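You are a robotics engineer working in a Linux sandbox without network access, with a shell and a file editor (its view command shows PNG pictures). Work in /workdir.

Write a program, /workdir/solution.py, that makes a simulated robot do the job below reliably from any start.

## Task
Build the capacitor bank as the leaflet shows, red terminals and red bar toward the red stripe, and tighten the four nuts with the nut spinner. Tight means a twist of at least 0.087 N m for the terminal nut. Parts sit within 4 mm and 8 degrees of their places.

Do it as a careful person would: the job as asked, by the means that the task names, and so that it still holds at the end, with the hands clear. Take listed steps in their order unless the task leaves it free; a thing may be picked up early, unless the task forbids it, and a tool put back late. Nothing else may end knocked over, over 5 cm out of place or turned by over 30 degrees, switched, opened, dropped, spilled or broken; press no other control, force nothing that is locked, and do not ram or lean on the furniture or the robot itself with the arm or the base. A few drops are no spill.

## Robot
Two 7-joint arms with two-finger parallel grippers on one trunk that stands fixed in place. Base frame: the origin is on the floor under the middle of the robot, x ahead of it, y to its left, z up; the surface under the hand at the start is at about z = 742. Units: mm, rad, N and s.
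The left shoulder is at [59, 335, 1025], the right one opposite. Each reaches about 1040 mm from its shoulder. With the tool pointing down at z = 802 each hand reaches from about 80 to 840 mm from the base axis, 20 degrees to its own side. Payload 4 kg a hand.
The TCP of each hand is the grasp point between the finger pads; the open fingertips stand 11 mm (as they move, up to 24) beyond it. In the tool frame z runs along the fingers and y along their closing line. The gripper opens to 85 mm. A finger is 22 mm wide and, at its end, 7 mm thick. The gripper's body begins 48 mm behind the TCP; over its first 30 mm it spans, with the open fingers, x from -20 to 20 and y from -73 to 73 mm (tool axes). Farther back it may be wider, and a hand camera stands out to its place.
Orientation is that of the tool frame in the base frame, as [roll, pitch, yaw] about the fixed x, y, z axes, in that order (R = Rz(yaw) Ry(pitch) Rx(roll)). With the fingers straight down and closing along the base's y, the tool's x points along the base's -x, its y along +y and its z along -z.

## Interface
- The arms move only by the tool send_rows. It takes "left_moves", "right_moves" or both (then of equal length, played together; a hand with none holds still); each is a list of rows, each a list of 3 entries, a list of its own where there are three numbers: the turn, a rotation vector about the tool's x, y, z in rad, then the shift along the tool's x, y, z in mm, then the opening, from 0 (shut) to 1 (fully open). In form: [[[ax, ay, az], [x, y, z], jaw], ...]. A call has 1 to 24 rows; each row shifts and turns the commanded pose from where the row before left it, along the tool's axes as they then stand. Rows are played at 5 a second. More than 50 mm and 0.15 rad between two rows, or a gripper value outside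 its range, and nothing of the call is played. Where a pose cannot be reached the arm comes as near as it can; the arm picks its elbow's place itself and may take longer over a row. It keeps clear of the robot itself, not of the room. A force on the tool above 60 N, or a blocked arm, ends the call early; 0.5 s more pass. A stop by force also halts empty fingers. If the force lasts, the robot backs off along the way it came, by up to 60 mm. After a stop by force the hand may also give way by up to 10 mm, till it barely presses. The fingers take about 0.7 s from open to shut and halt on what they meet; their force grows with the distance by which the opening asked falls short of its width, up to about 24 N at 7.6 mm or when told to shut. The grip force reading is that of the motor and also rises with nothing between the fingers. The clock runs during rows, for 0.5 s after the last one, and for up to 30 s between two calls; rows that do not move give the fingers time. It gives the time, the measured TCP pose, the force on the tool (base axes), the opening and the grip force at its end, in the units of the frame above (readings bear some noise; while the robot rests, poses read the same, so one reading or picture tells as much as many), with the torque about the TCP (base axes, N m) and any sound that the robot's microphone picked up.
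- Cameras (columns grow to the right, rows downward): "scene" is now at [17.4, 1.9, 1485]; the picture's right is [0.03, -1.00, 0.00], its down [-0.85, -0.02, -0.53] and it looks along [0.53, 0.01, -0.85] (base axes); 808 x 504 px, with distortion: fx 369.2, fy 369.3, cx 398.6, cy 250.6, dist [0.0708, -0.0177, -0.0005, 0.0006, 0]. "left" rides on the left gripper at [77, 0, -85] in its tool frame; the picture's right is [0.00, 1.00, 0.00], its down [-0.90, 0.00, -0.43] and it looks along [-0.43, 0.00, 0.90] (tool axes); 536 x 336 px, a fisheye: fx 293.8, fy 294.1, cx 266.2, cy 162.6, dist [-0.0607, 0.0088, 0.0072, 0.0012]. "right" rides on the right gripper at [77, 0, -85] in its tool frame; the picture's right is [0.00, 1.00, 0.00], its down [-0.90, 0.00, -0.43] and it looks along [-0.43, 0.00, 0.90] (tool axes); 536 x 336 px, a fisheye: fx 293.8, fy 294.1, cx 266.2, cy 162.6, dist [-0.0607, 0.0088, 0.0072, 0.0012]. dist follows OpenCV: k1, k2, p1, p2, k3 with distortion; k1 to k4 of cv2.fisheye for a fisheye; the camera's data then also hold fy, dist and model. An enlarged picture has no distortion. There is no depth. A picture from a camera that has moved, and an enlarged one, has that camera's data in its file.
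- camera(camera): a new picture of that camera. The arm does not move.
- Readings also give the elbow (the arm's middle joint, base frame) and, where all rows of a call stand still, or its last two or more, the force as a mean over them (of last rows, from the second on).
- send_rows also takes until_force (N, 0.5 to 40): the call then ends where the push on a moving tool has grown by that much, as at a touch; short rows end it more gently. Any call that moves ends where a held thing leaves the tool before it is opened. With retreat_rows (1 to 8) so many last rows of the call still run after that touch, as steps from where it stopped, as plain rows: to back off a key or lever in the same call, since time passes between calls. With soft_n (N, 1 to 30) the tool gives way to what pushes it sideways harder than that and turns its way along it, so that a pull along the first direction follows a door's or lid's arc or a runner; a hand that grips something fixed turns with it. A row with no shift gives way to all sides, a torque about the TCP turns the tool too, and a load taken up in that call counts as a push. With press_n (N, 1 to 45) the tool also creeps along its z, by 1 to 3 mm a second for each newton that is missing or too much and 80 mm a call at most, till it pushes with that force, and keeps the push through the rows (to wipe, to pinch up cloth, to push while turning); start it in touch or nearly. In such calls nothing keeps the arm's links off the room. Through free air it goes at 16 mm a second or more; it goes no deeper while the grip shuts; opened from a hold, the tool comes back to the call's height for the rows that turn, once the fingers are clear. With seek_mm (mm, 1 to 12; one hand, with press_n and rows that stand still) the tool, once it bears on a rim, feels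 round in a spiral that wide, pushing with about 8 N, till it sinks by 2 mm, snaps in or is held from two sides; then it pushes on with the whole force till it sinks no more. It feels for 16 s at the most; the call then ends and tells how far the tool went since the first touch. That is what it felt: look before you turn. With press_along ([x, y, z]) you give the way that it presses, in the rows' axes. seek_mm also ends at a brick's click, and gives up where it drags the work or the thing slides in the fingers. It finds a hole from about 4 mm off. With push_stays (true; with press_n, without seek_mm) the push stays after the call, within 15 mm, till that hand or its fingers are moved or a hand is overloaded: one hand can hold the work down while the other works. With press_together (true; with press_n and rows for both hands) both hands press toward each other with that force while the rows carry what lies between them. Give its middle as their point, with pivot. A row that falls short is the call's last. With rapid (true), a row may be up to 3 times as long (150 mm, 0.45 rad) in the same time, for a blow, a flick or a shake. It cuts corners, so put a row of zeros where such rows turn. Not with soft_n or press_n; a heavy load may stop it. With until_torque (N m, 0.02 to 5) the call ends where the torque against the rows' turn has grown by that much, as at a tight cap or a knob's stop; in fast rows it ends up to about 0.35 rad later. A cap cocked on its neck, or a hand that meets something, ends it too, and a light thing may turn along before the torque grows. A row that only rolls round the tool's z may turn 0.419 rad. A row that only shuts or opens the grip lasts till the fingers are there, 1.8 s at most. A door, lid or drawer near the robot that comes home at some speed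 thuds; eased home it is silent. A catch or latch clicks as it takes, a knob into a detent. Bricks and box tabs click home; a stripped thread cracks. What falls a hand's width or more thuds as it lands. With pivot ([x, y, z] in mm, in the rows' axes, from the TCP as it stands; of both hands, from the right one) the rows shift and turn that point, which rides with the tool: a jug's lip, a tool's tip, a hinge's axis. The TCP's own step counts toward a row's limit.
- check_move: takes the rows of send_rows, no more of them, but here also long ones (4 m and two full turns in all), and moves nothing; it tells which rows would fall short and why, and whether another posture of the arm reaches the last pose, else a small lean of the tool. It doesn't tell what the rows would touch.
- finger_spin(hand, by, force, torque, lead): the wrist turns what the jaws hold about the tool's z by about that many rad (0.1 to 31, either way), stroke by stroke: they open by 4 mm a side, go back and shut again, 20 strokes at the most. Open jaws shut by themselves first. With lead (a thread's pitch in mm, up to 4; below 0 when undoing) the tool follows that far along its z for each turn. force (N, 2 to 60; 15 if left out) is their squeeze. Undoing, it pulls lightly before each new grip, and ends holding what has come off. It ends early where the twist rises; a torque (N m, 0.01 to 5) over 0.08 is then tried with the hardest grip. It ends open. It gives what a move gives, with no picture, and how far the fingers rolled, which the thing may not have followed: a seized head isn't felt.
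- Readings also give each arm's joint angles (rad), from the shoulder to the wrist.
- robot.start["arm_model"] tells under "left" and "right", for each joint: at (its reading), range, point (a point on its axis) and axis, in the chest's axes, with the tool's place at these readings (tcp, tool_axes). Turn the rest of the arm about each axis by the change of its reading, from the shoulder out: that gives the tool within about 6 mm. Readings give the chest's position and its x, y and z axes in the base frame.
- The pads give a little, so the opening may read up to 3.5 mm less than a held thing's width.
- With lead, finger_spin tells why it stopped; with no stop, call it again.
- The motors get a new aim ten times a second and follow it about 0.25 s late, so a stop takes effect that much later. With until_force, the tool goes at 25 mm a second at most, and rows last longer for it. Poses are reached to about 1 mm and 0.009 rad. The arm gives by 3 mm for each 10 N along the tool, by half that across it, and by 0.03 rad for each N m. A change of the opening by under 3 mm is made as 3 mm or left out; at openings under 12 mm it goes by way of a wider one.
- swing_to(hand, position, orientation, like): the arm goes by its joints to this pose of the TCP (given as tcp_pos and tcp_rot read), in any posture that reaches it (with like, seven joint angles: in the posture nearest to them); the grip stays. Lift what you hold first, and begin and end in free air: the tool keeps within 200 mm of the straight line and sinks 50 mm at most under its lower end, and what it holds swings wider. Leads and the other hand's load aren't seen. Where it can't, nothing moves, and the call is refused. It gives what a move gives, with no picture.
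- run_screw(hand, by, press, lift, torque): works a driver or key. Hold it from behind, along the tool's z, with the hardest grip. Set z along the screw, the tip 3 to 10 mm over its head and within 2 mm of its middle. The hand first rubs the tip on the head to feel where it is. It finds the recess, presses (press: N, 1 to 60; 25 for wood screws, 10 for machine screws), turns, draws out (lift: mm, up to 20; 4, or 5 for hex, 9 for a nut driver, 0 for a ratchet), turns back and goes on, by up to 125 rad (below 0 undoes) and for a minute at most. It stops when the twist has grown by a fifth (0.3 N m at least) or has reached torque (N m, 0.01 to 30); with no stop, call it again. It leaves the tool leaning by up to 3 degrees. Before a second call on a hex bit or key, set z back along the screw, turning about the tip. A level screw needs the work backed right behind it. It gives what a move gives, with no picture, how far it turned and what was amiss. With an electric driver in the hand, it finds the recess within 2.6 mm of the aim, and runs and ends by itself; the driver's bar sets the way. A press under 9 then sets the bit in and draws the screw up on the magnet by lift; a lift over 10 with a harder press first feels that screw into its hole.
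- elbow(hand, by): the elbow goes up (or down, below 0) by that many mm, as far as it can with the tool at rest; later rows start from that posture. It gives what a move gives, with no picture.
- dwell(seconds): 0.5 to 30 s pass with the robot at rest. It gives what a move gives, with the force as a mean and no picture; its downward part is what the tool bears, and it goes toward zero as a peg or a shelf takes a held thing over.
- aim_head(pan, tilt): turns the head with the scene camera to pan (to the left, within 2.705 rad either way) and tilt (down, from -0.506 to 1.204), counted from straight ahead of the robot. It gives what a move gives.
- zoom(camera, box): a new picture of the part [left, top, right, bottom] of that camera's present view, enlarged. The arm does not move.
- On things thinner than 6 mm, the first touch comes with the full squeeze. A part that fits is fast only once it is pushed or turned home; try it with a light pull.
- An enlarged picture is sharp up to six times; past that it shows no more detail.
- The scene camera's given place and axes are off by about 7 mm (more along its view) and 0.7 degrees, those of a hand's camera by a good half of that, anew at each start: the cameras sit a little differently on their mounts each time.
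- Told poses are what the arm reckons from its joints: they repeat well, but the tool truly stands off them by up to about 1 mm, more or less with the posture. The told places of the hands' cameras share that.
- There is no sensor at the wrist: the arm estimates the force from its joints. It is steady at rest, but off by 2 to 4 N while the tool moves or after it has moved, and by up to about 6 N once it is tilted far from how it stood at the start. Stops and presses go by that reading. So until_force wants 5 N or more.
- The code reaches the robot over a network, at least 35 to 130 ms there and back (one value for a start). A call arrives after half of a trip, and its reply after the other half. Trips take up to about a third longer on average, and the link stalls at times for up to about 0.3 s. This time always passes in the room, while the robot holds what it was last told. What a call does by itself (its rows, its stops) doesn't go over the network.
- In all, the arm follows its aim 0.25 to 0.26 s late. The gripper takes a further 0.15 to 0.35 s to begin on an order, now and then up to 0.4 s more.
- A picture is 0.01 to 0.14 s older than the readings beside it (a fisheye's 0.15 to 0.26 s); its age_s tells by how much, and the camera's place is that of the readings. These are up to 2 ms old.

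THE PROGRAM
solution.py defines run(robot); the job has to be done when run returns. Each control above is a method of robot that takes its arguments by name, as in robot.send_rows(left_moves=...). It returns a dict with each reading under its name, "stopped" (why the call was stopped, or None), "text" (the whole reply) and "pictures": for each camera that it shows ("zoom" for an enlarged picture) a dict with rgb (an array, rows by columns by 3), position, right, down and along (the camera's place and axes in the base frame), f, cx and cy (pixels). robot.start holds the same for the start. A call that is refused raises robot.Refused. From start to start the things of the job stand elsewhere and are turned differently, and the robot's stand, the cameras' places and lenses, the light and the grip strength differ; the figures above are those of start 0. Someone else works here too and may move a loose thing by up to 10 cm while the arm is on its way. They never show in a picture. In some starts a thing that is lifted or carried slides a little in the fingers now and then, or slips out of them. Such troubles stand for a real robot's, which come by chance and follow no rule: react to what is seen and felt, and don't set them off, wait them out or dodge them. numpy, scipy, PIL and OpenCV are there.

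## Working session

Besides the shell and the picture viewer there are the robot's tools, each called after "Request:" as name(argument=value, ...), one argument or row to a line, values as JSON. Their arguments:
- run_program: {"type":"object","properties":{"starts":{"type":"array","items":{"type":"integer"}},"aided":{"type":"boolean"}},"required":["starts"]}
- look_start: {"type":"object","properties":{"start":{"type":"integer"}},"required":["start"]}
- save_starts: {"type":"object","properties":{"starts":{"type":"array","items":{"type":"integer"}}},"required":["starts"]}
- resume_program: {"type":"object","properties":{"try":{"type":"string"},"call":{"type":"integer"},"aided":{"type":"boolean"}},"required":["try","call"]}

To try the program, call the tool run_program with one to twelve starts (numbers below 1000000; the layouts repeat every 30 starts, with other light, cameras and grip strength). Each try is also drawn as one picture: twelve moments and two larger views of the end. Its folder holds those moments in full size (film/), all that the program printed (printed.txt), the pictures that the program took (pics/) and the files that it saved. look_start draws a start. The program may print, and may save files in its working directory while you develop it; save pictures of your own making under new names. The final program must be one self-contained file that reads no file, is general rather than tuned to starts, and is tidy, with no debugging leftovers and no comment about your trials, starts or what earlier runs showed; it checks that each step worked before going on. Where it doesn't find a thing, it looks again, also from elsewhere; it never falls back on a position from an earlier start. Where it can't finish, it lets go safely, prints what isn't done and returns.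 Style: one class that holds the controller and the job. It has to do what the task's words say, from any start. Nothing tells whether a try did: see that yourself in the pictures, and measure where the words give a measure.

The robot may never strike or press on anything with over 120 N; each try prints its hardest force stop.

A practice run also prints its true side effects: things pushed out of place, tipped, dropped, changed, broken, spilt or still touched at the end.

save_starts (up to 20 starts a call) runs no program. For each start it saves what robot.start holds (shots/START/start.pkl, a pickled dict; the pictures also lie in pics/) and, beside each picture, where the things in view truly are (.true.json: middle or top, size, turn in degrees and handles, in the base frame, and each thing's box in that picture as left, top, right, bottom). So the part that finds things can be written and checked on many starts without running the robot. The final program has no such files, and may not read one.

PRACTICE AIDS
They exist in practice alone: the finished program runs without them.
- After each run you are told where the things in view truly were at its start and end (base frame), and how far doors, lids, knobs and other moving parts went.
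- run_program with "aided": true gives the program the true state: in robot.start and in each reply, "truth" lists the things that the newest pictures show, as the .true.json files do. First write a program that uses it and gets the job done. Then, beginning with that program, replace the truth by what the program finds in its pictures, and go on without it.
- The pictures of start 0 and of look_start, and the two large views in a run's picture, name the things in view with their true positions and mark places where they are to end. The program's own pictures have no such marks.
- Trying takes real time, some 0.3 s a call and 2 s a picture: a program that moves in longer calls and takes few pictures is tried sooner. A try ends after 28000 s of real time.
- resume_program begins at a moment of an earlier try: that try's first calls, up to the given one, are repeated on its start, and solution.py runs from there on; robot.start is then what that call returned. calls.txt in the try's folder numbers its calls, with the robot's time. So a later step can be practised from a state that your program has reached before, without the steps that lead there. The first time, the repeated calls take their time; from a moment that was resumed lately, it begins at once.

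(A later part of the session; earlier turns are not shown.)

```bash
cd /workdir && sed -n 520,1010p src/main.py
```

```text
    toward, cosine = toward / distance, np.minimum(np.reshape(radius, (-1, 1)) / distance, 1)
    normals = [cosine * toward + side * np.sqrt(1 - cosine ** 2) * np.cross(axis, toward) for side in (-1, 1)]
    points = np.vstack([centres + np.reshape(radius, (-1, 1)) * normal for normal in normals])
    return points, np.tile(axis, (len(points), 1)).astype(float), np.vstack(normals), inside, outside


def hexagon(z):
    turns = [flat(0, 0, z, side * np.pi / 3) for side in range(6)]
    points = np.vstack([place(turn, grid([5], np.linspace(-2, 2, 5), [0])) for turn in turns])
    return points, np.repeat([turn[:3, 0] for turn in turns], 5, axis=0)


def spinner_edges(eye):
    """The spinner's edges. From afar, its bright steel mirrors the mat at the rims and looks thinner."""
    from_behind = eye[0] < -100
    shaft, socket = (3.3, 7.25) if norm(eye[1:]) < 125 else (2.9, 6.5)
    rods = [(np.arange(-8, 4, 2.0), [12.3, 12.5, 12.8, 13.0, 13.2, 13.1], "yellow"),
            (np.arange(40 if from_behind else 16, 105, 4.0), shaft, "any"), (np.arange(114, 134, 1.5), socket, "any")]
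    bands = [(-14.5, 12, -1, 0.7, "yellow", "dark"), (SPINNER_TIP[0] - 0.3, socket - 0.15, 1, 0.2, "any", "any")]
    if from_behind:
        bands += [(105.7, shaft, 1, 0.3, "any", "any"), (112.3, socket, 1, -0.8, "any", "any")]
    else:
        rods += [(np.arange(-80, -40, 2.0), np.linspace(16.4, 16.0, 20), "dark")]
        bands += [(-79, 16.3, 1, 0.7, "yellow", "dark")]
    found = [flanks(grid(stations, [0], [0]), (1, 0, 0), radius, eye, colour) for stations, radius, colour in rods]
    for x, radius, way, least_facing, inside, outside in bands:
        points, normals = (place(frame(turn=(0, np.pi / 2, 0)), part) for part in circle(0, 0, radius, 0, radius / 8))
        keep = normals[:, 1:] @ eye[1:] / norm(eye[1:]) > least_facing
        outward = np.tile((way, 0.0, 0.0), (keep.sum(), 1))
        found.append((points[keep] + (x, 0, 0), np.cross((1, 0, 0), normals[keep]), outward, inside, outside))
    return found


def edges(kind, eye):
    """The edges by which a thing is measured, as seen from eye; all in the thing's own frame."""
    if kind == "plate":
        found = [slab_edge(contour(0, 0, 74.3, 41.3, 1, 0.3, 4), 4.6, eye, "not mat", "mat"),
                 level_edge(contour(0, -36.5, 50, 3.4, 0, PLATE_TOP, 4), "reddish", "grey")]
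        for x in RINGS:
            found += [far_edge(circle(x, 0, 30, 28.2, 4), eye, "dark"), far_edge(hole(circle(x, 0, 25.6, 27.3, 4)), eye, "dark")]
        return found
    if kind == "capacitor":
        found = [far_edge(circle(0, 0, 24.8, 78, 3), eye, "reddish"),
                 level_edge(hole(circle(0, 0, 19.6, 79.8, 3)), "reddish", "dark"),
                 level_edge(circle(0, ROWS[0], 9.1, 80.3, 1.5), "red")]
        return found + [far_edge(circle(0, y, 5.9, COLLAR_TOP - 0.5, 1.5), eye, "grey") for y in ROWS]
    if kind == "barrier":
        return [slab_edge(contour(0, 0, 46, 23, 3, 0, 3), 2.5, eye, "light")] + [
            slab_edge(hole(contour(x, y, 7.5, 6.3, 6.3, 0)), 2.5, eye, "light") for x in RINGS for y in ROWS]
    if kind in BARS:
        outline = contour(0, 0, 41, 7, 2, 0, 1.5)
        return [slab_edge(outline, BAR_THICKNESS, eye, "tan", keep=abs(outline[0][:, 0]) > 22),
                level_edge(contour(0, -5.2, 8.5, 1.25, 0, 26.6, 1.2), "tan")] + [
            slab_edge(hole(contour(x, 0, 4.5, 3.5, 3.5, 0, 1.5)), BAR_THICKNESS, eye, "tan") for x in RINGS]
    if kind == "holder":
        return [slab_edge(contour(0, 0, 80, 18, 1, 0, 4), 7.5, eye, "tan")]
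    if kind == "nut":
        return [level_edge(hexagon(NUT_HEIGHT), "grey")]
    if kind == "stud":
        return [level_edge(circle(0, 0, radius, z, 0.5), "any") for radius, z in ((2, 0), (3, -1))]
    return spinner_edges(eye)


def edges_in_view(view, kind, pose, blockers):
    """Yields those points of each edge that nothing hides, with what it takes to probe across them.

    That is: the points, the step across the edge that moves them by one pixel, their pixels, the edge's normals
    in the picture, the mm per pixel, and the colours inside and outside.
    """
    eye = view["camera"][:3, 3]
    steps = np.r_[1.5:30:1.5, 30:220:3]
    for points, tangents, normals, inside, outside in edges(kind, place(inv(pose), eye)):
        spots = place(pose, points)
        distance = norm(eye - spots, axis=1, keepdims=True)
        rays = spots[:, None] + steps[:, None] * ((eye - spots) / distance)[:, None]
        pixels = project(view, spots)
        clear = ((pixels > 4) & (pixels < np.array(view["rgb"].shape[1::-1]) - 5)).all(axis=1)
        for other, solids in [(pose, SOLIDS[kind][1:])] + list(blockers) + view["gripper"]:
            clear &= (clearance(rays, other, solids) > np.minimum(0.12 * steps - 0.3, 1.2)).all(axis=1)
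        if clear.any():
            along, out = (20 * (project(view, place(pose, points + 0.05 * way)) - pixels) for way in (tangents, normals))
            across = along[:, ::-1] * (1, -1) / norm(along, axis=1, keepdims=True)
            gain = np.sum(across * out, axis=1, keepdims=True)
            columns = points, normals / np.maximum(abs(gain), 0.2), pixels, across * np.sign(gain), distance / view["f"]
            yield *(column[clear] for column in columns), inside, outside


def edge_merit(view, near, far, inside, outside):
    """The colour's step between two sets of pixels, and how well those between two others fit an edge's colours."""
    step = sample(view["smooth"], near[1]) - sample(view["smooth"], near[0])
    strength = norm(step - 0.5 * step.mean(axis=2, keepdims=True), axis=2)
    within, beyond, other = (sample(view["maps"][colour], pixels) for colour, pixels in zip((inside, inside, outside), (*far, far[1])))
    return strength, np.minimum(strength / 0.15, 1 + 0.3 * strength) * (0.15 + within) * (1.15 - beyond) * (0.5 + other)


def find_edges(view, kind, pose, span, blockers):
    """Looks up to span mm to both sides of the thing's edges.

    Returns, for each edge point in plain view: the point, the pixel where the edge was found,
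    the edge's normal in mm per pixel, and how clear the edge was (0 to 1).
    """
    results = [(np.zeros((0, 3)), np.zeros((0, 2)), np.zeros((0, 2)), np.zeros(0))]
    for points, _, pixels, across, scale, inside, outside in edges_in_view(view, kind, pose, blockers):
        limit = int(np.ceil(2 * max(span / scale.mean(), 2)))
        offsets = np.arange(-limit, limit + 1) / 2
        probes = [pixels[:, None] + (offsets + shift)[:, None] * across[:, None] for shift in (-1, 1, -3, 3)]
        strength, merit = edge_merit(view, probes[:2], probes[2:], inside, outside)
        merit *= (strength >= np.roll(strength, 1, axis=1)) & (strength >= np.roll(strength, -1, axis=1))
        best = (merit * np.exp(-0.7 * (2 * offsets / limit) ** 2))[:, 1:-1].argmax(axis=1) + 1
        each = np.arange(len(best))
        before, at, after = (strength[each, best + shift] for shift in (-1, 0, 1))
        offset = offsets[best] + 0.25 * np.clip((before - after) / np.minimum(before - 2 * at + after, -1e-6), -2, 2)
        results.append((points, pixels + offset[:, None] * across, across * scale, ramp(merit[each, best], 0.04, 0.3)))
    return tuple(np.concatenate(column) for column in zip(*results))


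def scan(views, kind, guess, spread, axes, blockers):
    """Tries many poses within twice spread of guess; returns, in units of spread, the one that lies best on the edges."""
    seen = [(view, edge) for view in views for edge in edges_in_view(view, kind, guess, blockers)]
    random = np.random.default_rng(0)
    trials = random.uniform(-2, 2, (3000, 6)) * (spread > 0)
    for scatter in (0.25, 0.1, 0.04):
        poses = axes @ frame(*np.hsplit(trials * spread, 2)) @ inv(axes) @ guess
        total = np.zeros(len(trials))
        for view, (points, pixel_step, _, _, scale, inside, outside) in seen:
            probes = [project(view, (points + way * pixel_step) @ poses[:, :3, :3].transpose(0, 2, 1) + poses[:, None, :3, 3])
                      for way in np.array([-1, 1]) * max(1.5, (0.3 + 1.5 * scatter) / scale.mean())]
            total += edge_merit(view, probes, probes, inside, outside)[1].sum(axis=1)
        best = trials[np.argsort(-total * (1 - 0.01 * np.sum(trials ** 2, axis=1)))[:25]]
        trials = np.repeat(best, 40, axis=0) + scatter * random.normal(size=(1000, 6)) * (spread > 0)
    return best[0]


def fit(views, kind, guess, spread, axes, blockers=(), start=(0,) * 6, spans=(2.5, 1.5, 1, 0.7), camera_spread=(0,) * 6):
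    """Fits a thing's edges to the pictures, beginning at start (in units of spread).

    spread tells how far off guess may be, along and about axes, and camera_spread the same for the camera's mount.
    Returns the pose, the share of its edges that agree, and the mount's change.
    """
    spread = np.r_[spread, camera_spread]
    free = np.flatnonzero(spread)

    def moved(values):
        change = np.zeros(12)
        change[free] = values * spread[free]
        mount = frame(change[6:9], change[9:])
        pose = axes @ frame(change[:3], change[3:6]) @ inv(axes) @ guess
        return pose, [dict(view, camera=view["camera"] @ mount) for view in views], mount

    def misses(values):
        pose, shifted, _ = moved(values)
        return np.concatenate([np.sum((project(view, place(pose, points)) - pixels) * normals, axis=1)
                               for view, (points, pixels, normals, _) in zip(shifted, found)])

    values = np.r_[start, np.zeros(6)][free]
    for span in spans:
        pose, shifted, _ = moved(values)
        found = [find_edges(view, kind, pose, span, blockers) for view in shifted]
        clarity = np.concatenate([columns[3] for columns in found])
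        if len(clarity) < 12:
            return guess, 0.0, np.eye(4)
        for tolerance in np.array([0.6, 0.4, 0.25, 0.25]) * span:
            miss = misses(values)
            slopes = np.column_stack([(misses(values + 1e-4 * unit) - miss) / 1e-4 for unit in np.eye(len(free))])
            weights = clarity / (1 + (miss / tolerance) ** 2) ** 2 * 2000 * len(views) / len(miss)
            values -= np.linalg.solve(slopes.T * weights @ slopes + np.eye(len(free)), slopes.T * weights @ miss + values)
    pose, _, mount = moved(values)
    pixel_size = np.concatenate([norm(columns[2], axis=1) for columns in found])
    return pose, np.mean((clarity > 0.3) & (abs(misses(values)) < np.maximum(0.45, 1.7 * pixel_size))), mount


def locate(views, kind, guess, spread, wide_spread, axes, blockers=()):
    """A thing's pose and the share of its edges that agree: within spread of guess or, if that fits poorly, wide_spread."""
    pose, agreement, _ = fit(views, kind, guess, spread, axes, blockers)
    if agreement < 0.85:
        start = scan(views, kind, guess, np.array(wide_spread), axes, blockers)
        other, other_agreement, _ = fit(views, kind, guess, wide_spread, axes, blockers, start, (1.5, 1, 0.7))
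        if other_agreement > agreement + 0.04:
            return other, other_agreement
    return pose, agreement


class Builder:
    """Controls both arms and does the job. A step that goes wrong raises RuntimeError and is begun afresh."""

    def __init__(self, robot):
        self.robot, self.readings, self.lens = robot, robot.start, robot.start["pictures"]
        self.opening = dict.fromkeys(HANDS, FULL_OPENING)
        self.level = dict.fromkeys(HANDS, TABLE)
        self.correction, self.gain = {}, {}
        self.things, self.held = {}, {}
        self.fallen, self.mounted, self.tight = set(), [], []
        self.misses, self.turned, self.idle_twists = Counter(), Counter(), {hand: [] for hand in HANDS}
        self.overview = self.spinner_home = None

    # Arms

    def call(self, control, **arguments):
        """Uses one of the robot's controls, and notices when a held thing has slipped out."""
        self.readings = getattr(self.robot, control)(**arguments)
        stopped = self.readings["stopped"]
        for hand, hold in list(self.held.items()):
            if self.width(hand) < 0.6 * hold.width or f"({hand} hand): the held thing left" in (stopped or ""):
                self.release(hand, 10)
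                raise RuntimeError(f"the {hold.name} has slipped out of the {hand} hand")
        return stopped

    def tool(self, hand):
        turn = Rotation.from_euler("xyz", self.readings[hand + "_tcp_rot"]).as_rotvec()
        return frame(self.readings[hand + "_tcp_pos"], turn)

    def width(self, hand):
        return self.readings[hand + "_width"]

    def play(self, hand, poses, **options):
        """Sends the hand through these poses and tells why it was stopped, if it was."""
        rows = []
        for before, after in zip([self.tool(hand)] + poses, poses):
            step = inv(before) @ after
            only_rolls = norm(step[:3, 3]) < 1.2 and norm(turn_of(step)[:2]) < 0.004
            parts = [before] + between(before, after, 45, 0.4 if only_rolls else 0.14)
            for step in (inv(first) @ second for first, second in zip(parts, parts[1:])):
                rows.append([turn_of(step).tolist(), step[:3, 3].tolist(), self.opening[hand] / FULL_OPENING])
        for first in range(0, len(rows), 24):
            stopped = self.call("send_rows", **{hand + "_moves": rows[first:first + 24]}, **options)
            if stopped:
                return stopped
        return None

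    def follow(self, hand, poses):
        """Plays poses through free air; the hand has to arrive."""
        stopped = self.play(hand, poses)
        miss = inv(poses[-1]) @ self.tool(hand)
        if stopped or norm(miss[:3, 3]) > 10 or norm(turn_of(miss)) > 0.05:
            raise RuntimeError(f"the {hand} hand did not arrive ({stopped or 'out of reach'})")

    def move(self, hand, goal, step=40.0):
        self.follow(hand, between(self.tool(hand), goal, step, 0.13))

    def settle(self, hand, goal):
        """Moves to goal and corrects what the arm misses sideways."""
        for _ in range(4):
            self.move(hand, goal, 25)
            if apart(self.tool(hand), goal) < 0.5:
                return

    def approach(self, hand, goal, force=8.0, step=4.0):
        """Goes gently to goal, or until it touches something, and tells how many mm short it ended."""
        self.play(hand, between(self.tool(hand), goal, step, 0.13), until_force=force)
        return (inv(self.tool(hand)) @ goal)[2, 3]

    def grip(self, hand, opening):
        """Drives the fingers to that opening and returns the one that they reach."""
        self.opening[hand] = float(min(opening, FULL_OPENING))
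        self.play(hand, [self.tool(hand)] * 3)
        return self.width(hand)

    def swing(self, hand, goal):
        """Goes by the joints to a downward pose, with the elbow straight up."""
        _, direction, lean, bend = posture(hand, goal)
        joints = [-SIDE[hand] * direction, lean, 0, bend, 0, np.pi - lean - bend, -SIDE[hand] * roll_of(hand, goal)]
        orientation = Rotation.from_matrix(goal[:3, :3]).as_euler("xyz")
        stopped = self.call("swing_to", hand=hand, position=goal[:3, 3].tolist(), orientation=orientation.tolist(),
                            like=[float(angle) for angle in joints])
        if stopped:
            raise RuntimeError(f"the {hand} arm was stopped ({stopped})")

    def cruise(self, hand):
        """The height at which the hand, and what hangs from it, passes over everything on the table."""
        if hand not in self.held:
            return CRUISE
        hold = self.held[hand]
        hanging = place(hold.frame, solid_points(SOLIDS[self.kind(hold.name)]))[:, 2].max()
        return max(CRUISE, TABLE + hanging + (172 if self.drives(hand) else 135))

    def travel(self, hand, goal):
        """Takes the hand, pointing down, over everything on the table to the place above goal."""
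        start, end = self.tool(hand)[:3, 3], goal[:3, 3]
        roll = np.clip(roll_of(hand, self.tool(hand)), -MOST_ROLL, MOST_ROLL)
        corners = [start] + [np.r_[point[:2], max(point[2], self.cruise(hand))] for point in (start, end)]
        poses = []
        for first, last in zip(corners, corners[1:]):
            count = int(np.ceil(norm(last - first) / 32))
            poses += [above(hand, point, point[2], roll) for point in np.linspace(first, last, count + 1)[1:]]
        if poses:
            self.follow(hand, poses)
        self.swing(hand, above(hand, end, corners[-1][2], np.clip(roll_of(hand, goal), -2.9, 2.9)))

    def park(self, hand):
        """Takes the hand up and aside, out of the way of the head's camera and of the other arm."""
        direction = 0.0 if hand == "left" else -0.4
        x, y = SHOULDER[hand][:2] + 345 * np.array([np.cos(direction), np.sin(direction)])
        if norm(self.tool(hand)[:3, 3] - (x, y, PARKED)) > 20:
            self.travel(hand, downward(x, y, PARKED, direction + SIDE[hand] * np.pi / 2))

    def use(self, hand):
        self.park(other_hand(hand))

    def hover(self, hand, position, back=0.0):
        """Takes the hand over position; that many mm back from it, its camera looks down more steeply."""
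        self.use(hand)
        roll = 0.0 if back else np.clip(roll_of(hand, self.tool(hand)), -2.5, 2.5)
        self.travel(hand, above(hand, position, CRUISE, roll) @ frame((-back, 0, 0)))

    # Pictures

    def zoom(self, camera, box):
        """An enlarged picture with its camera's frame. A hand's camera is placed from the TCP, which reads truer."""
        picture = self.robot.zoom(camera=camera, box=[float(edge) for edge in box])["pictures"]["zoom"]
        axes = np.column_stack([picture["right"], picture["down"], picture["along"]])
        pose = frame(picture["position"], Rotation.from_matrix(axes).as_rotvec())
        if camera in HANDS:
            pose[:3, 3] = self.tool(camera)[:3, 3] + pose[:3, :3] @ MOUNT[:3, :3].T @ MOUNT[:3, 3]
        rgb = self.balanced(camera, picture["rgb"].astype(np.float32))
        return {"rgb": rgb, "smooth": cv2.GaussianBlur(rgb, (0, 0), 0.8), "maps": colour_maps(rgb), "f": picture["f"],
                "centre": (picture["cx"], picture["cy"]), "camera": pose @ self.correction.get(camera, np.eye(4)),
                "gripper": [(self.tool(hand), gripper_solids(self.width(hand))[4 * (hand == camera):]) for hand in HANDS]}

    def balanced(self, camera, rgb):
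        """The picture without its colour cast, judged by the mat where enough of it shows."""
        red, green, blue = cv2.split(rgb)
        mat = (red < 0.7 * green) & (abs(blue - 1.05 * green) < 0.2 * green) & (green > 30)
        if mat.mean() > 0.15 or camera not in self.gain:
            self.gain[camera] = MAT / np.median(rgb[mat] if mat.any() else rgb.reshape(-1, 3), axis=0)
        return rgb * self.gain[camera]

    def look(self, hand, point, radius):
        """An enlarged picture of the hand's camera that holds everything within radius of point."""
        self.call("dwell", seconds=0.5)
        lens = self.lens[hand]
        seen = place(inv(self.tool(hand) @ MOUNT @ self.correction.get(hand, np.eye(4))), point)
        angle = np.arctan2(norm(seen[:2]), seen[2])
        bent = angle * (1 + lens["dist"][0] * angle ** 2)
        middle = seen[:2] / max(norm(seen[:2]), 1e-6) * bent * lens["f"] + (lens["cx"], lens["cy"])
        size = np.array(lens["rgb"].shape[1::-1])
        half = np.clip(lens["f"] * np.arctan2(radius, norm(seen)), 55, 0.45 * size.min())
        middle = np.clip(middle, half, size - half)
        return self.zoom(hand, np.r_[middle - half, middle + half])

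    # Finding things

    def kind(self, name):
        return "fallen " * (name in self.fallen) + kind_of(name)

    def obstacles(self, *but):
        return [(pose, SOLIDS[self.kind(name)]) for name, pose in self.things.items() if name not in but]

    def vacant(self, pose, *but):
        """Whether none of the noted things stands in that place or reaches over it."""
        points = pose[:3, 3] + grid([0], [0], [3, 13])
        return all((clearance(points, *obstacle) > (2, 5)).all() for obstacle in self.obstacles(*but))

    def note(self, name, pose):
        """Notes where a thing stands. What is mounted goes with the plate, and a twin cannot be in the same place."""
        for other in list(self.things):
            if name == "plate" and other in self.mounted:
                self.things[other] = pose @ inv(self.things[name]) @ self.things[other]
            elif {name, other} == set(CAPACITORS) and other not in self.mounted and apart(pose, self.things[other]) < 30:
                del self.things[other]
        self.things[name] = pose
        self.fallen.discard(name)

    def glimpses(self, name):
        """The places where the head's last picture shows something like that thing."""
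        return [pose for score, pose in search(self.overview, kind_of(name), (200, -460), (860, 400), TABLE, 4) if score > 0.45]

    def survey(self, *but):
        """Looks over the mat with the head's camera and notes roughly where the loose things lie."""
        for hand in HANDS:
            self.park(hand)
        self.call("aim_head", pan=0.0, tilt=1.0)
        lens = self.lens["scene"]
        self.overview = self.zoom("scene", np.tile([lens["cx"], lens["cy"]], 2) + lens["f"] * np.array([-0.62, -0.45, 0.62, 0.33]))
        names = [name for name in LOOSE if name not in list(but) + self.mounted + [hold.name for hold in self.held.values()]]
        for name in names:
            self.things.pop(name, None)
        for name in names:
            for pose in [pose for pose in self.glimpses(name) if self.vacant(pose)][:1]:
                self.note(name, pose)

    def blockers(self, name, guess):
        """What may hide the named thing, if it is at guess: the bank's other parts and what the hands hold."""
        shift = guess @ inv(self.things[name]) if name == "plate" and self.mounted else np.eye(4)
        return ([(shift @ self.things[other], SOLIDS[kind_of(other)]) for other in self.mounted if other != name]
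                + [(self.tool(hand) @ hold.frame, SOLIDS[self.kind(hold.name)]) for hand, hold in self.held.items()])

    def measure(self, hand, name, guesses, view, slack):
        """Looks for a thing's edges within twice slack of each guess and notes the best fit; tells whether there was one."""
        kind = kind_of(name)
        turn = {"stud": 0, "nut": 0.27}.get(kind, slack / radius_of(kind))
        spread = np.array([slack, slack, 0 if hand in self.correction else 6, 0, 0, turn])
        wide_spread = spread + np.array([0, 0, 0, 0.06, 0.06, 0]) * (kind == "nut")
        found, best = None, {"nut": 0.77, "stud": 0.77, "spinner": 0.45}.get(kind, 0.65)
        for guess in guesses:
            if best < 0.93:
                axes = flat(*guess[:3, 3], yaw_of(guess))
                pose, agreement = locate([view], kind, guess, spread, wide_spread, axes, self.blockers(name, guess))
                if agreement > best:
                    found, best = pose, agreement
        if found is not None:
            self.note(name, found)
        return found is not None

    def inspect(self, hand, name, guess=None):
        """Takes a close picture of a thing, at guess or where it is noted, and measures it."""
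        kind, guess = kind_of(name), self.things[name] if guess is None else guess
        return self.measure(hand, name, [guess], self.look(hand, middle_of(kind, guess), radius_of(kind) + 12), 2.5)

    def candidates(self, hand, view, name, kind, position, span):
        """Scores and places, within span of position, that look like a thing of that kind and are not taken; the best first.

        A nut may lie on the holder as well as on the mat.
        """
        small, found = "nut" in kind, []
        ignored = [name] if small or "fallen" in kind else [other for other in self.things if name == "plate" or other not in self.mounted]
        for height in (0, HOLDER_TOP) if small and "holder" in self.things else (0,):
            for score, pose in search(view, kind, position[:2] - span, position[:2] + span, self.level[hand] + height, 3 + 7 * small, 2 - small):
                rests = not height or clearance(pose[:3, 3], self.things["holder"], SOLIDS["holder"]) < 3
                if score > (0.88 if small else 0.6) and rests and self.vacant(pose, *ignored):
                    found.append((score, pose))
        return sorted(found, key=lambda entry: -entry[0])

    def recognise(self, hand, name, view, places):
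        """Measures an upright thing at one of these places. By their colours alone, a bar's two ends look alike."""
        turns = (0, np.pi) if name in BARS else (0,)
        return self.measure(hand, name, [pose @ flat(0, 0, 0, turn) for pose in places for turn in turns], view, 4)

    def examine(self, hand, name, position):
        """Looks closely from above at what may be the named thing, upright or fallen over; tells whether it is."""
        kind = kind_of(name)
        self.hover(hand, position, 40)
        view = self.look(hand, position, 2 * radius_of(kind) + 20)
        upright, fallen = (self.candidates(hand, view, name, each, position, radius_of(kind)) for each in (kind, "fallen " + kind))
        if self.recognise(hand, name, view, [pose for _, pose in upright + fallen * (kind == "nut")]):
            return True
        if fallen and fallen[0][0] > max([0.72] + [score for score, _ in upright]):
            self.note(name, fallen[0][1])
            self.fallen.add(name)
            return True
        return False

    def sight(self, hand, name, position):
        """Looks with the hand's camera for a loose thing at or near position; tells whether it was found."""
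        kind = kind_of(name)
        self.hover(hand, position)
        view = self.look(hand, np.r_[position[:2], TABLE], 200)
        doubtful = self.candidates(hand, view, name, kind, position, 125)
        if kind != "nut":
            noted = [self.things[name]] if name in self.things else []
            if self.recognise(hand, name, view, noted + [pose for _, pose in doubtful]):
                return hand in self.correction or self.calibrate(hand, name)
            doubtful = []
        if "fallen " + kind in PATCHES:
            doubtful += self.candidates(hand, view, name, "fallen " + kind, position, 125)
        return any(self.examine(hand, name, pose[:3, 3]) for _, pose in doubtful[:4])

    def calibrate(self, hand, name):
        """Finds how the hand's camera sits on its mount by looking at one thing from several poses."""
        pose = self.things[name]
        first = np.copysign(1.6, roll_of(hand, self.tool(hand)))
        views = []
        for roll, height, tilts in ((first, 1000, [0]), (0, CRUISE, [0.35, -0.35]), (-first, 890, [0])):
            station = above(hand, pose[:3, 3], height, roll)
            self.travel(hand, station)
            for tilt in tilts:
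                self.move(hand, station @ frame(turn=(tilt, 0, 0)))
                views.append(self.look(hand, pose[:3, 3], radius_of(name) + 25))
            self.move(hand, station)
        pose, agreement, change = fit(views, name, pose, (10, 10, 10, 0, 0, 0.05), pose, spans=(14, 10, 7, 4, 2, 1, 0.7, 0.7),
                                      camera_spread=(5, 5, 5, 0.01, 0.01, 0.01))
        if agreement < 0.8:
            raise RuntimeError(f"the {name} was not seen alike from all sides")
        self.correction[hand], self.level[hand] = change, pose[2, 3]
        self.note(name, pose)
        return True

    @staticmethod
    def nearer_hand(position, hands=HANDS):
        return min(hands, key=lambda hand: bearing(hand, position)[0] - 250 * (hand == "left"))

    def finds_on_peg(self, name):
        """Looks for a nut on the holder's pegs."""
        self.find("holder")
        holder = self.things["holder"]
        hand = min(HANDS, key=lambda each: self.tool(each)[2, 3])
        pegs = np.roll(PEGS, -sum(kind_of(other) == "nut" for other in self.mounted))
        return any(self.inspect(hand, name, holder @ flat(x, 0, PEG_TOP)) for x in pegs)

    def find(self, name, hands=HANDS):
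        """Locates a loose thing: where it was last seen, else where it belongs or the head sees it, else all over the mat."""
        def seen_near(positions):
```

```bash
cd /workdir && sed -n 1010,1330p src/main.py
```

```text
        def seen_near(positions):
            return any(self.sight(self.nearer_hand(position, hands), name, position) for position in positions)

        last = self.things[name][:3, 3] if name in self.things else None
        if last is not None and seen_near([last]):
            return
        if name != "plate":
            self.things.pop(name, None)
        if kind_of(name) == "nut":
            if self.finds_on_peg(name):
                return
            hints = [self.things[other] for other in ("holder", "plate")]
        else:
            self.survey(name)
            hints = self.glimpses(name)
        sweep = grid(np.arange(280, 701, 140), np.arange(300, -261, -140), [TABLE])
        middle = sweep.mean(axis=0) if last is None else last
        if not seen_near([pose[:3, 3] for pose in hints] + sorted(sweep, key=lambda position: norm(position - middle))):
            raise RuntimeError(f"the {name} is nowhere to be seen")

    # Handling things

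    def room(self, name, tool, opening):
        """How much room the gripper has, in that pose, to all but the named thing and what lies under its fingertips."""
        points = place(tool, solid_points(gripper_solids(opening)))
        lowest = points[:, 2].min()
        return min([100] + [clearance(points, pose, [solid for solid in solids if pose[2, 3] + solid[5] > lowest]).min()
                            for pose, solids in self.obstacles(name)])

    def plan(self, name, pose, ways):
        """The merit of the best of these ways of taking a thing from that pose, and that way, if any is possible."""
        options = [(-np.inf, None)]
        for hand, grasp, goal in ways:
            taking = pose @ grasp.frame
            ease = min(ease_of(hand, taking), ease_of(hand, goal), 0.6)
            if ease > 0:
                ease = min(ease, self.room(name, taking, grasp.opening) / 15, self.room(name, taking, grasp.width) / 15,
                           self.room(name, goal, grasp.width + 7) + 2)
            if ease > 0:
                drawbacks = grasp.drawback + 0.2 * self.misses[name, hand, id(grasp)] + 0.2 * (hand == "right")
                options.append((ease - drawbacks - 0.02 * abs(roll_of(hand, taking) - roll_of(hand, goal)), Way(hand, grasp, goal)))
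        return max(options, key=lambda option: option[0])

    def free_places(self, name, righted=True):
        """The freest poses on the bare mat, within reach of both hands, in which the thing can be left."""
        kind = self.kind(name)
        attitude = RIGHTED[kind] if righted and kind in RIGHTED else lying(kind)
        outline = place(attitude, solid_points(SOLIDS[kind])) * (1, 1, 0)
        spots = [spot for spot in grid(np.arange(300, 601, 30), np.arange(-180, 151, 30), [TABLE])
                 if max(bearing(hand, spot)[0] for hand in HANDS) < reach(CRUISE) - 20]
        poses = [flat(*spot, yaw) for spot in spots for yaw in np.arange(8) * np.pi / 4]
        points = np.array([place(pose, outline) for pose in poses])
        room = np.min([clearance(points + (0, 0, 2), *obstacle).min(axis=1) for obstacle in self.obstacles(name)], axis=0)
        freedom = np.minimum(room, 60) * sample(self.overview["maps"]["mat"], project(self.overview, points)).mean(axis=1) ** 4
        return [poses[index] @ attitude for index in np.argsort(-freedom)[:64] if freedom[index] > 3]

    def pick(self, name, way):
        """Takes a thing that has just been found."""
        hand, grasp, _ = way
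        over = 40 if name in self.fallen else top_of(kind_of(name)) - place(grasp.frame, (0, 0, fingertip(grasp.width)))[2] + 8
        self.use(hand)
        self.opening[hand] = grasp.opening
        self.misses[name, hand, id(grasp)] += 1
        self.travel(hand, self.things[name] @ grasp.frame)
        self.move(hand, backed(self.things[name] @ grasp.frame, over + 20))
        if name not in self.fallen and not self.inspect(hand, name):
            raise RuntimeError(f"the {name} is not where it was")
        goal = self.things[name] @ grasp.frame
        self.settle(hand, backed(goal, over))
        if self.approach(hand, goal) > 2:
            raise RuntimeError(f"the fingers met something on their way to the {name}")
        self.settle(hand, goal)
        width = self.grip(hand, 0)
        if not grasp.width / 3 < width < grasp.width + 2.7 or (name in STUDS and NUT_HEIGHT + 0.7 < width < 7.5):
            raise RuntimeError(f"the fingers did not get hold of the {name}")
        self.misses[name, hand, id(grasp)] -= 1
        if name == "spinner" and self.spinner_home is None:
            self.spinner_home = self.things[name]
        if self.kind(name) == "fallen nut":
            grasp = EDGE_GRASPS[width < 7.5]
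        del self.things[name]
        self.held[hand] = Hold(name, inv(grasp.frame), min(width, grasp.width))
        self.move(hand, lifted(self.tool(hand), over + 10), 15)
        self.check_hold(hand)

    def check_hold(self, hand):
        """Measures how the held thing sits in the fingers, and returns its frame in the tool's frame."""
        hold, tool = self.held[hand], self.tool(hand)
        if hold.name in self.fallen:
            return hold.frame
        kind, guess = kind_of(hold.name), tool @ hold.frame
        views = [self.look(hand, middle_of(kind, guess), radius_of(kind) + 12)]
        spreads = (1.0, 0.7, 1.0, 0.005, 0.01, 0.02), (1.5, 0.5, 4, 0.005, 0.01 if kind == "spinner" else 0.06, 0.015)
        if self.drives(hand):
            views.append(self.look(hand, place(guess, (120, 0, 0)), 28))
            spreads = (0.3, 0.5, 0, 0.008, 0.02, 0.004), (1, 0.5, 0, 0.015, 0.04, 0.004)
        pose, agreement = locate(views, kind, guess, *spreads, tool @ frame((0, 0, 12)))
        if agreement > 0.55:
            self.held[hand] = hold._replace(frame=inv(tool) @ pose)
        return self.held[hand].frame

    def release(self, hand, wider):
        """Opens the fingers that much wider than what they held, which is then noted on the table below."""
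        name, held_frame, width = self.held.pop(hand)
        pose = self.tool(hand) @ held_frame
        self.note(name, flat(*pose[:2, 3], self.level[hand], yaw_of(pose)) @ lying(kind_of(name)))
        self.grip(hand, width + wider)

    def let_go(self, hand, wider):
        self.release(hand, wider)
        self.move(hand, backed(self.tool(hand), 45), 15)

    def put_down(self, hand, pose):
        """Sets the held thing on the mat in that pose."""
        self.travel(hand, pose @ inv(self.held[hand].frame))
        self.move(hand, lifted(pose @ inv(self.held[hand].frame), 30))
        goal = pose @ inv(self.check_hold(hand))
        self.move(hand, lifted(goal, 8), 15)
        self.approach(hand, lifted(goal, -6), 6, 2)
        self.let_go(hand, 14)

    def lay_aside(self, hand):
        """Sets what the hand holds on a free part of the mat."""
        name, held_frame, width = self.held[hand]

        def ease(pose):
            return min(ease_of(hand, pose @ inv(held_frame)), self.room(name, pose @ inv(held_frame), width + 14) / 15)

        self.survey(name, "holder")
        places = [pose for pose in self.free_places(name) if ease(pose) > 0]
        if not places:
            raise RuntimeError(f"there is no room for the {name}")
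        self.put_down(hand, max(places, key=ease))

    def relocate(self, name, ways):
        """Sets a thing that has fallen over, or lies awkwardly, down where one of these ways can begin."""
        self.survey(name, "holder")
        kind = self.kind(name)
        for grasps in (GRASPS, MAKESHIFT_GRASPS):
            rights, options = name in self.fallen and grasps is GRASPS, [(-np.inf, None, None)]
            for pose in self.free_places(name, rights):
                merit, way = self.plan(name, self.things[name], ways_to(kind, [pose], grasps))
                if way and not rights:
                    merit += self.plan(name, pose, ways_to(kind, [pose]) if name in self.fallen else ways)[0]
                options.append((merit, way, pose))
            _, way, pose = max(options, key=lambda option: option[0])
            if way:
                self.pick(name, way)
                return self.put_down(way.hand, pose)
        raise RuntimeError(f"neither hand can get at the {name}")

    def relocate_nut(self, name):
        """Picks up a nut that stands on its edge or lies in a tight spot, and lays it flat on the mat."""
        self.survey(name, "holder")
        for grasps in (GRASPS, MAKESHIFT_GRASPS):
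            way = self.plan(name, self.things[name], ways_to(self.kind(name), [self.things[name]], grasps))[1]
            if way:
                self.pick(name, way)
                return self.lay_aside(way.hand)
        raise RuntimeError(f"neither hand can get at the {name}")

    def fetch(self, name, ways):
        """Gets a thing into a hand for the best of these ways, and returns that way."""
        for _ in range(5):
            self.find(name)
            way = name not in self.fallen and self.plan(name, self.things[name], ways)[1]
            if way:
                self.pick(name, way)
                return way
            if name in STUDS:
                self.relocate_nut(name)
            else:
                self.relocate(name, ways)
        raise RuntimeError(f"the {name} will not stand within reach")

    # Building the bank

    def seats(self, name):
        """The poses in which a part sits rightly in the bank."""
        plate = self.things["plate"]
        if name in CAPACITORS:
            return [plate @ flat(RINGS[CAPACITORS.index(name)], 0, PLATE_TOP)]
        height = plate[2, 3] + PLATE_TOP
        if name == "barrier":
            first, second = (self.things[capacitor][:2, 3] for capacitor in CAPACITORS)
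            yaw = np.arctan2(*(second - first)[::-1])
            return [flat(*(first + second) / 2, height + CAN_TOP, yaw + turn) for turn in (0, np.pi)]
        barrier = self.things["barrier"]
        yaw = yaw_of(barrier) + np.pi * (np.cos(yaw_of(barrier) - yaw_of(plate)) < 0) + np.pi * BARS.index(name)
        return [flat(*barrier[:2, 3], height + COLLAR_TOP, yaw) @ flat(0, ROWS[0], 0)]

    def stud(self, nut):
        """The frame on the tip of the stud that a nut belongs on."""
        plate = self.things["plate"]
        return flat(*self.things["barrier"][:2, 3], plate[2, 3], yaw_of(plate)) @ flat(*STUDS[nut], PLATE_TOP + STUD_TOP)

    def sees(self, hand, goal, names):
        """Measures the named things of the bank from over goal, a little aside so that what is held does not hide them."""
        stations = [goal @ frame(shift) for shift in ((-70, 0, 0), (-50, 70, 0), (-50, -70, 0), (0, 80, 0), (0, -80, 0))]
        missing = list(names)
        for station in sorted(stations, key=lambda pose: bearing(hand, pose[:3, 3])[0] > reach(self.cruise(hand))):
            self.travel(hand, station)
            missing = [name for name in missing if not self.inspect(hand, name)]
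            if not missing:
                return True
        return False

    def aim(self, hand, goal, names):
        if not self.sees(hand, goal, names):
            raise RuntimeError(f"the {' or the '.join(names)} is not seen in its place")

    def confirm(self, hand, name, seat):
        """Looks whether a part that was let go of here sits in its seat; if so, it counts as mounted."""
        last_seen, self.things[name] = self.things[name], seat
        if not (self.inspect(hand, name) or self.sees(hand, self.tool(hand), [name])):
            self.things[name] = last_seen
        elif apart(seat, self.things[name]) < 3.5 and (name in STUDS or abs(yaw_of(inv(seat) @ self.things[name])) < np.radians(7.5)):
            self.mounted.append(name)
        return name in self.mounted

    def already_in(self, name, seat):
        """Whether a part that slipped out over the bank has come down in its seat."""
        if name not in self.things or apart(self.things[name], seat) > 20:
            return False
        hand = self.nearer_hand(seat[:3, 3])
        self.hover(hand, seat[:3, 3], 60)
        return self.confirm(hand, name, seat)

    def insert(self, hand, seat):
        """Lowers the held part into its seat."""
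        name = self.held[hand].name
        entry = SEATING[kind_of(name)][0]
        self.travel(hand, seat @ inv(self.held[hand].frame))
        for _ in range(3):
            self.move(hand, lifted(seat @ inv(self.held[hand].frame), entry + 18), 25)
            goal = seat @ inv(self.check_hold(hand))
            self.settle(hand, lifted(goal, entry + 2.5))
            if self.approach(hand, lifted(goal, -3)) > 5.5:
                self.play(hand, [self.tool(hand)] * 3, press_n=8, seek_mm=3)
            if self.tool(hand)[2, 3] - goal[2, 3] < 2.5:
                return
        self.move(hand, lifted(self.tool(hand), entry + 18), 10)
        raise RuntimeError(f"the {name} would not go into its place")

    def install(self, name):
        """Takes a part from the mat and sets it into the bank."""
        kind = kind_of(name)
        if self.already_in(name, self.seats(name)[0]):
            return
        hand, grasp, goal = self.fetch(name, ways_to(kind, self.seats(name)))
        self.aim(hand, goal, {"capacitor": ["plate"], "barrier": CAPACITORS}.get(kind, ["barrier"]))
        seat = min(self.seats(name), key=lambda pose: norm(turn_of(inv(goal) @ pose @ grasp.frame)))
        self.insert(hand, seat)
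        self.let_go(hand, SEATING[kind][1])
        if not self.confirm(hand, name, seat):
            raise RuntimeError(f"the {name} does not sit in its place")

    def turn(self, hand, tip, by, step, wobble=0.0, **options):
        """Turns the hand clockwise about tip from where it stands, step rad a row; tip spirals out by wobble and in again."""
        parts = np.linspace(0, 1, 3 + int(abs(by) / step))[1:]
        shifts = wobble * np.sin(np.pi * parts) * np.array([np.cos(3.6 * by * parts), np.sin(3.6 * by * parts), 0 * parts])
        return self.play(hand, [self.tool(hand) @ frame(tip + shift, (0, 0, by * part)) @ frame(-tip)
                                for part, shift in zip(parts, shifts.T)], **options)

    def turn_from(self, hand, start):
        """How far the hand has turned clockwise since start."""
        return (yaw_of(start) - yaw_of(self.tool(hand)) + 0.4) % (2 * np.pi) - 0.4

    def nut_ways(self, nut):
        """The ways of holding a nut midway through half a turn on its stud, the fingers' short side toward the next stud."""
        stud, ways = self.stud(nut), []
        for hand in HANDS:
            outward = wrap(yaw_of(stud) + np.copysign(np.pi / 2, STUDS[nut][1]) - bearing(hand, stud[:3, 3])[1])
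            roll, aside = (outward, -NUT_ASIDE) if abs(outward) < np.pi / 2 else (wrap(outward + np.pi), NUT_ASIDE)
            ways += [Way(hand, grasp, rolled(hand, stud[:3, 3], roll, inv(grasp.frame)[:3, 3]))
                     for grasp in GRASPS["nut"] if np.isclose(inv(grasp.frame)[0, 3], aside)]
        return ways

    def start_nut(self, nut):
        """Takes a nut, sets it on its stud and gives it its first two half turns with the fingers."""
        if self.already_in(nut, lifted(self.stud(nut), -2)):
            return
        if self.held:
            self.lay_spinner_back()
        hand, _, goal = self.fetch(nut, self.nut_ways(nut))
        first, last = np.clip(roll_of(hand, goal) + np.array([np.pi, -np.pi]) / 2, -2.9, 2.9)
        self.things["stud"] = self.stud(nut)
        self.aim(hand, rolled(hand, goal[:3, 3], first, np.zeros(3)), ["stud"])
        stud = self.things.pop("stud")
        start = rolled(hand, stud[:3, 3], first, self.held[hand].frame[:3, 3])
        self.travel(hand, start)
        self.move(hand, lifted(start, 25))
        tip = self.check_hold(hand)[:3, 3]
        start = rolled(hand, stud[:3, 3], first, tip)
        self.settle(hand, lifted(start, 3))
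        self.approach(hand, lifted(start, -4), 5)
        self.play(hand, [lifted(start, self.tool(hand)[2, 3] - start[2, 3])] * 3, press_n=5)
        self.turn(hand, tip, first - last, 0.24, press_n=5, until_torque=0.25)
        self.turned[nut] = self.turn_from(hand, start)
        again = lifted(start, self.tool(hand)[2, 3] - start[2, 3])
        self.release(hand, 5)
        self.move(hand, lifted(self.tool(hand), 9))
        self.turn(hand, tip, -self.turn_from(hand, start), 0.38)
        self.settle(hand, lifted(again, 7))
        if self.approach(hand, again, 6) < 2 and self.grip(hand, 0) > 8:
            self.turn(hand, tip, first - last, 0.24, press_n=5, until_torque=0.25)
            self.turned[nut] += self.turn_from(hand, start)
        self.grip(hand, 15)
        self.move(hand, lifted(self.tool(hand), 30), 15)
        if not self.confirm(hand, nut, lifted(stud, -2)):
            raise RuntimeError(f"the {nut} is not on its stud")

    def straighten(self, name):
        """Turns a capacitor back in its ring, since turning its nuts drags it clockwise.

        Before the tightening it is set a little the other way; after it only the play of the whole bank is left.
        """
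        target, near_enough, most = np.radians((0, 4, 3) if self.tight else (3, 2, 12))
        nuts = [nut for row in ROWS for nut in STUDS if STUDS[nut] == (RINGS[CAPACITORS.index(name)], row)]
        grasps = [downward(0, 0, 62 + fingertip(50), yaw) for yaw in (0, np.pi)]
        hand, grasp = max(((hand, grasp) for hand in HANDS for grasp in grasps),
```

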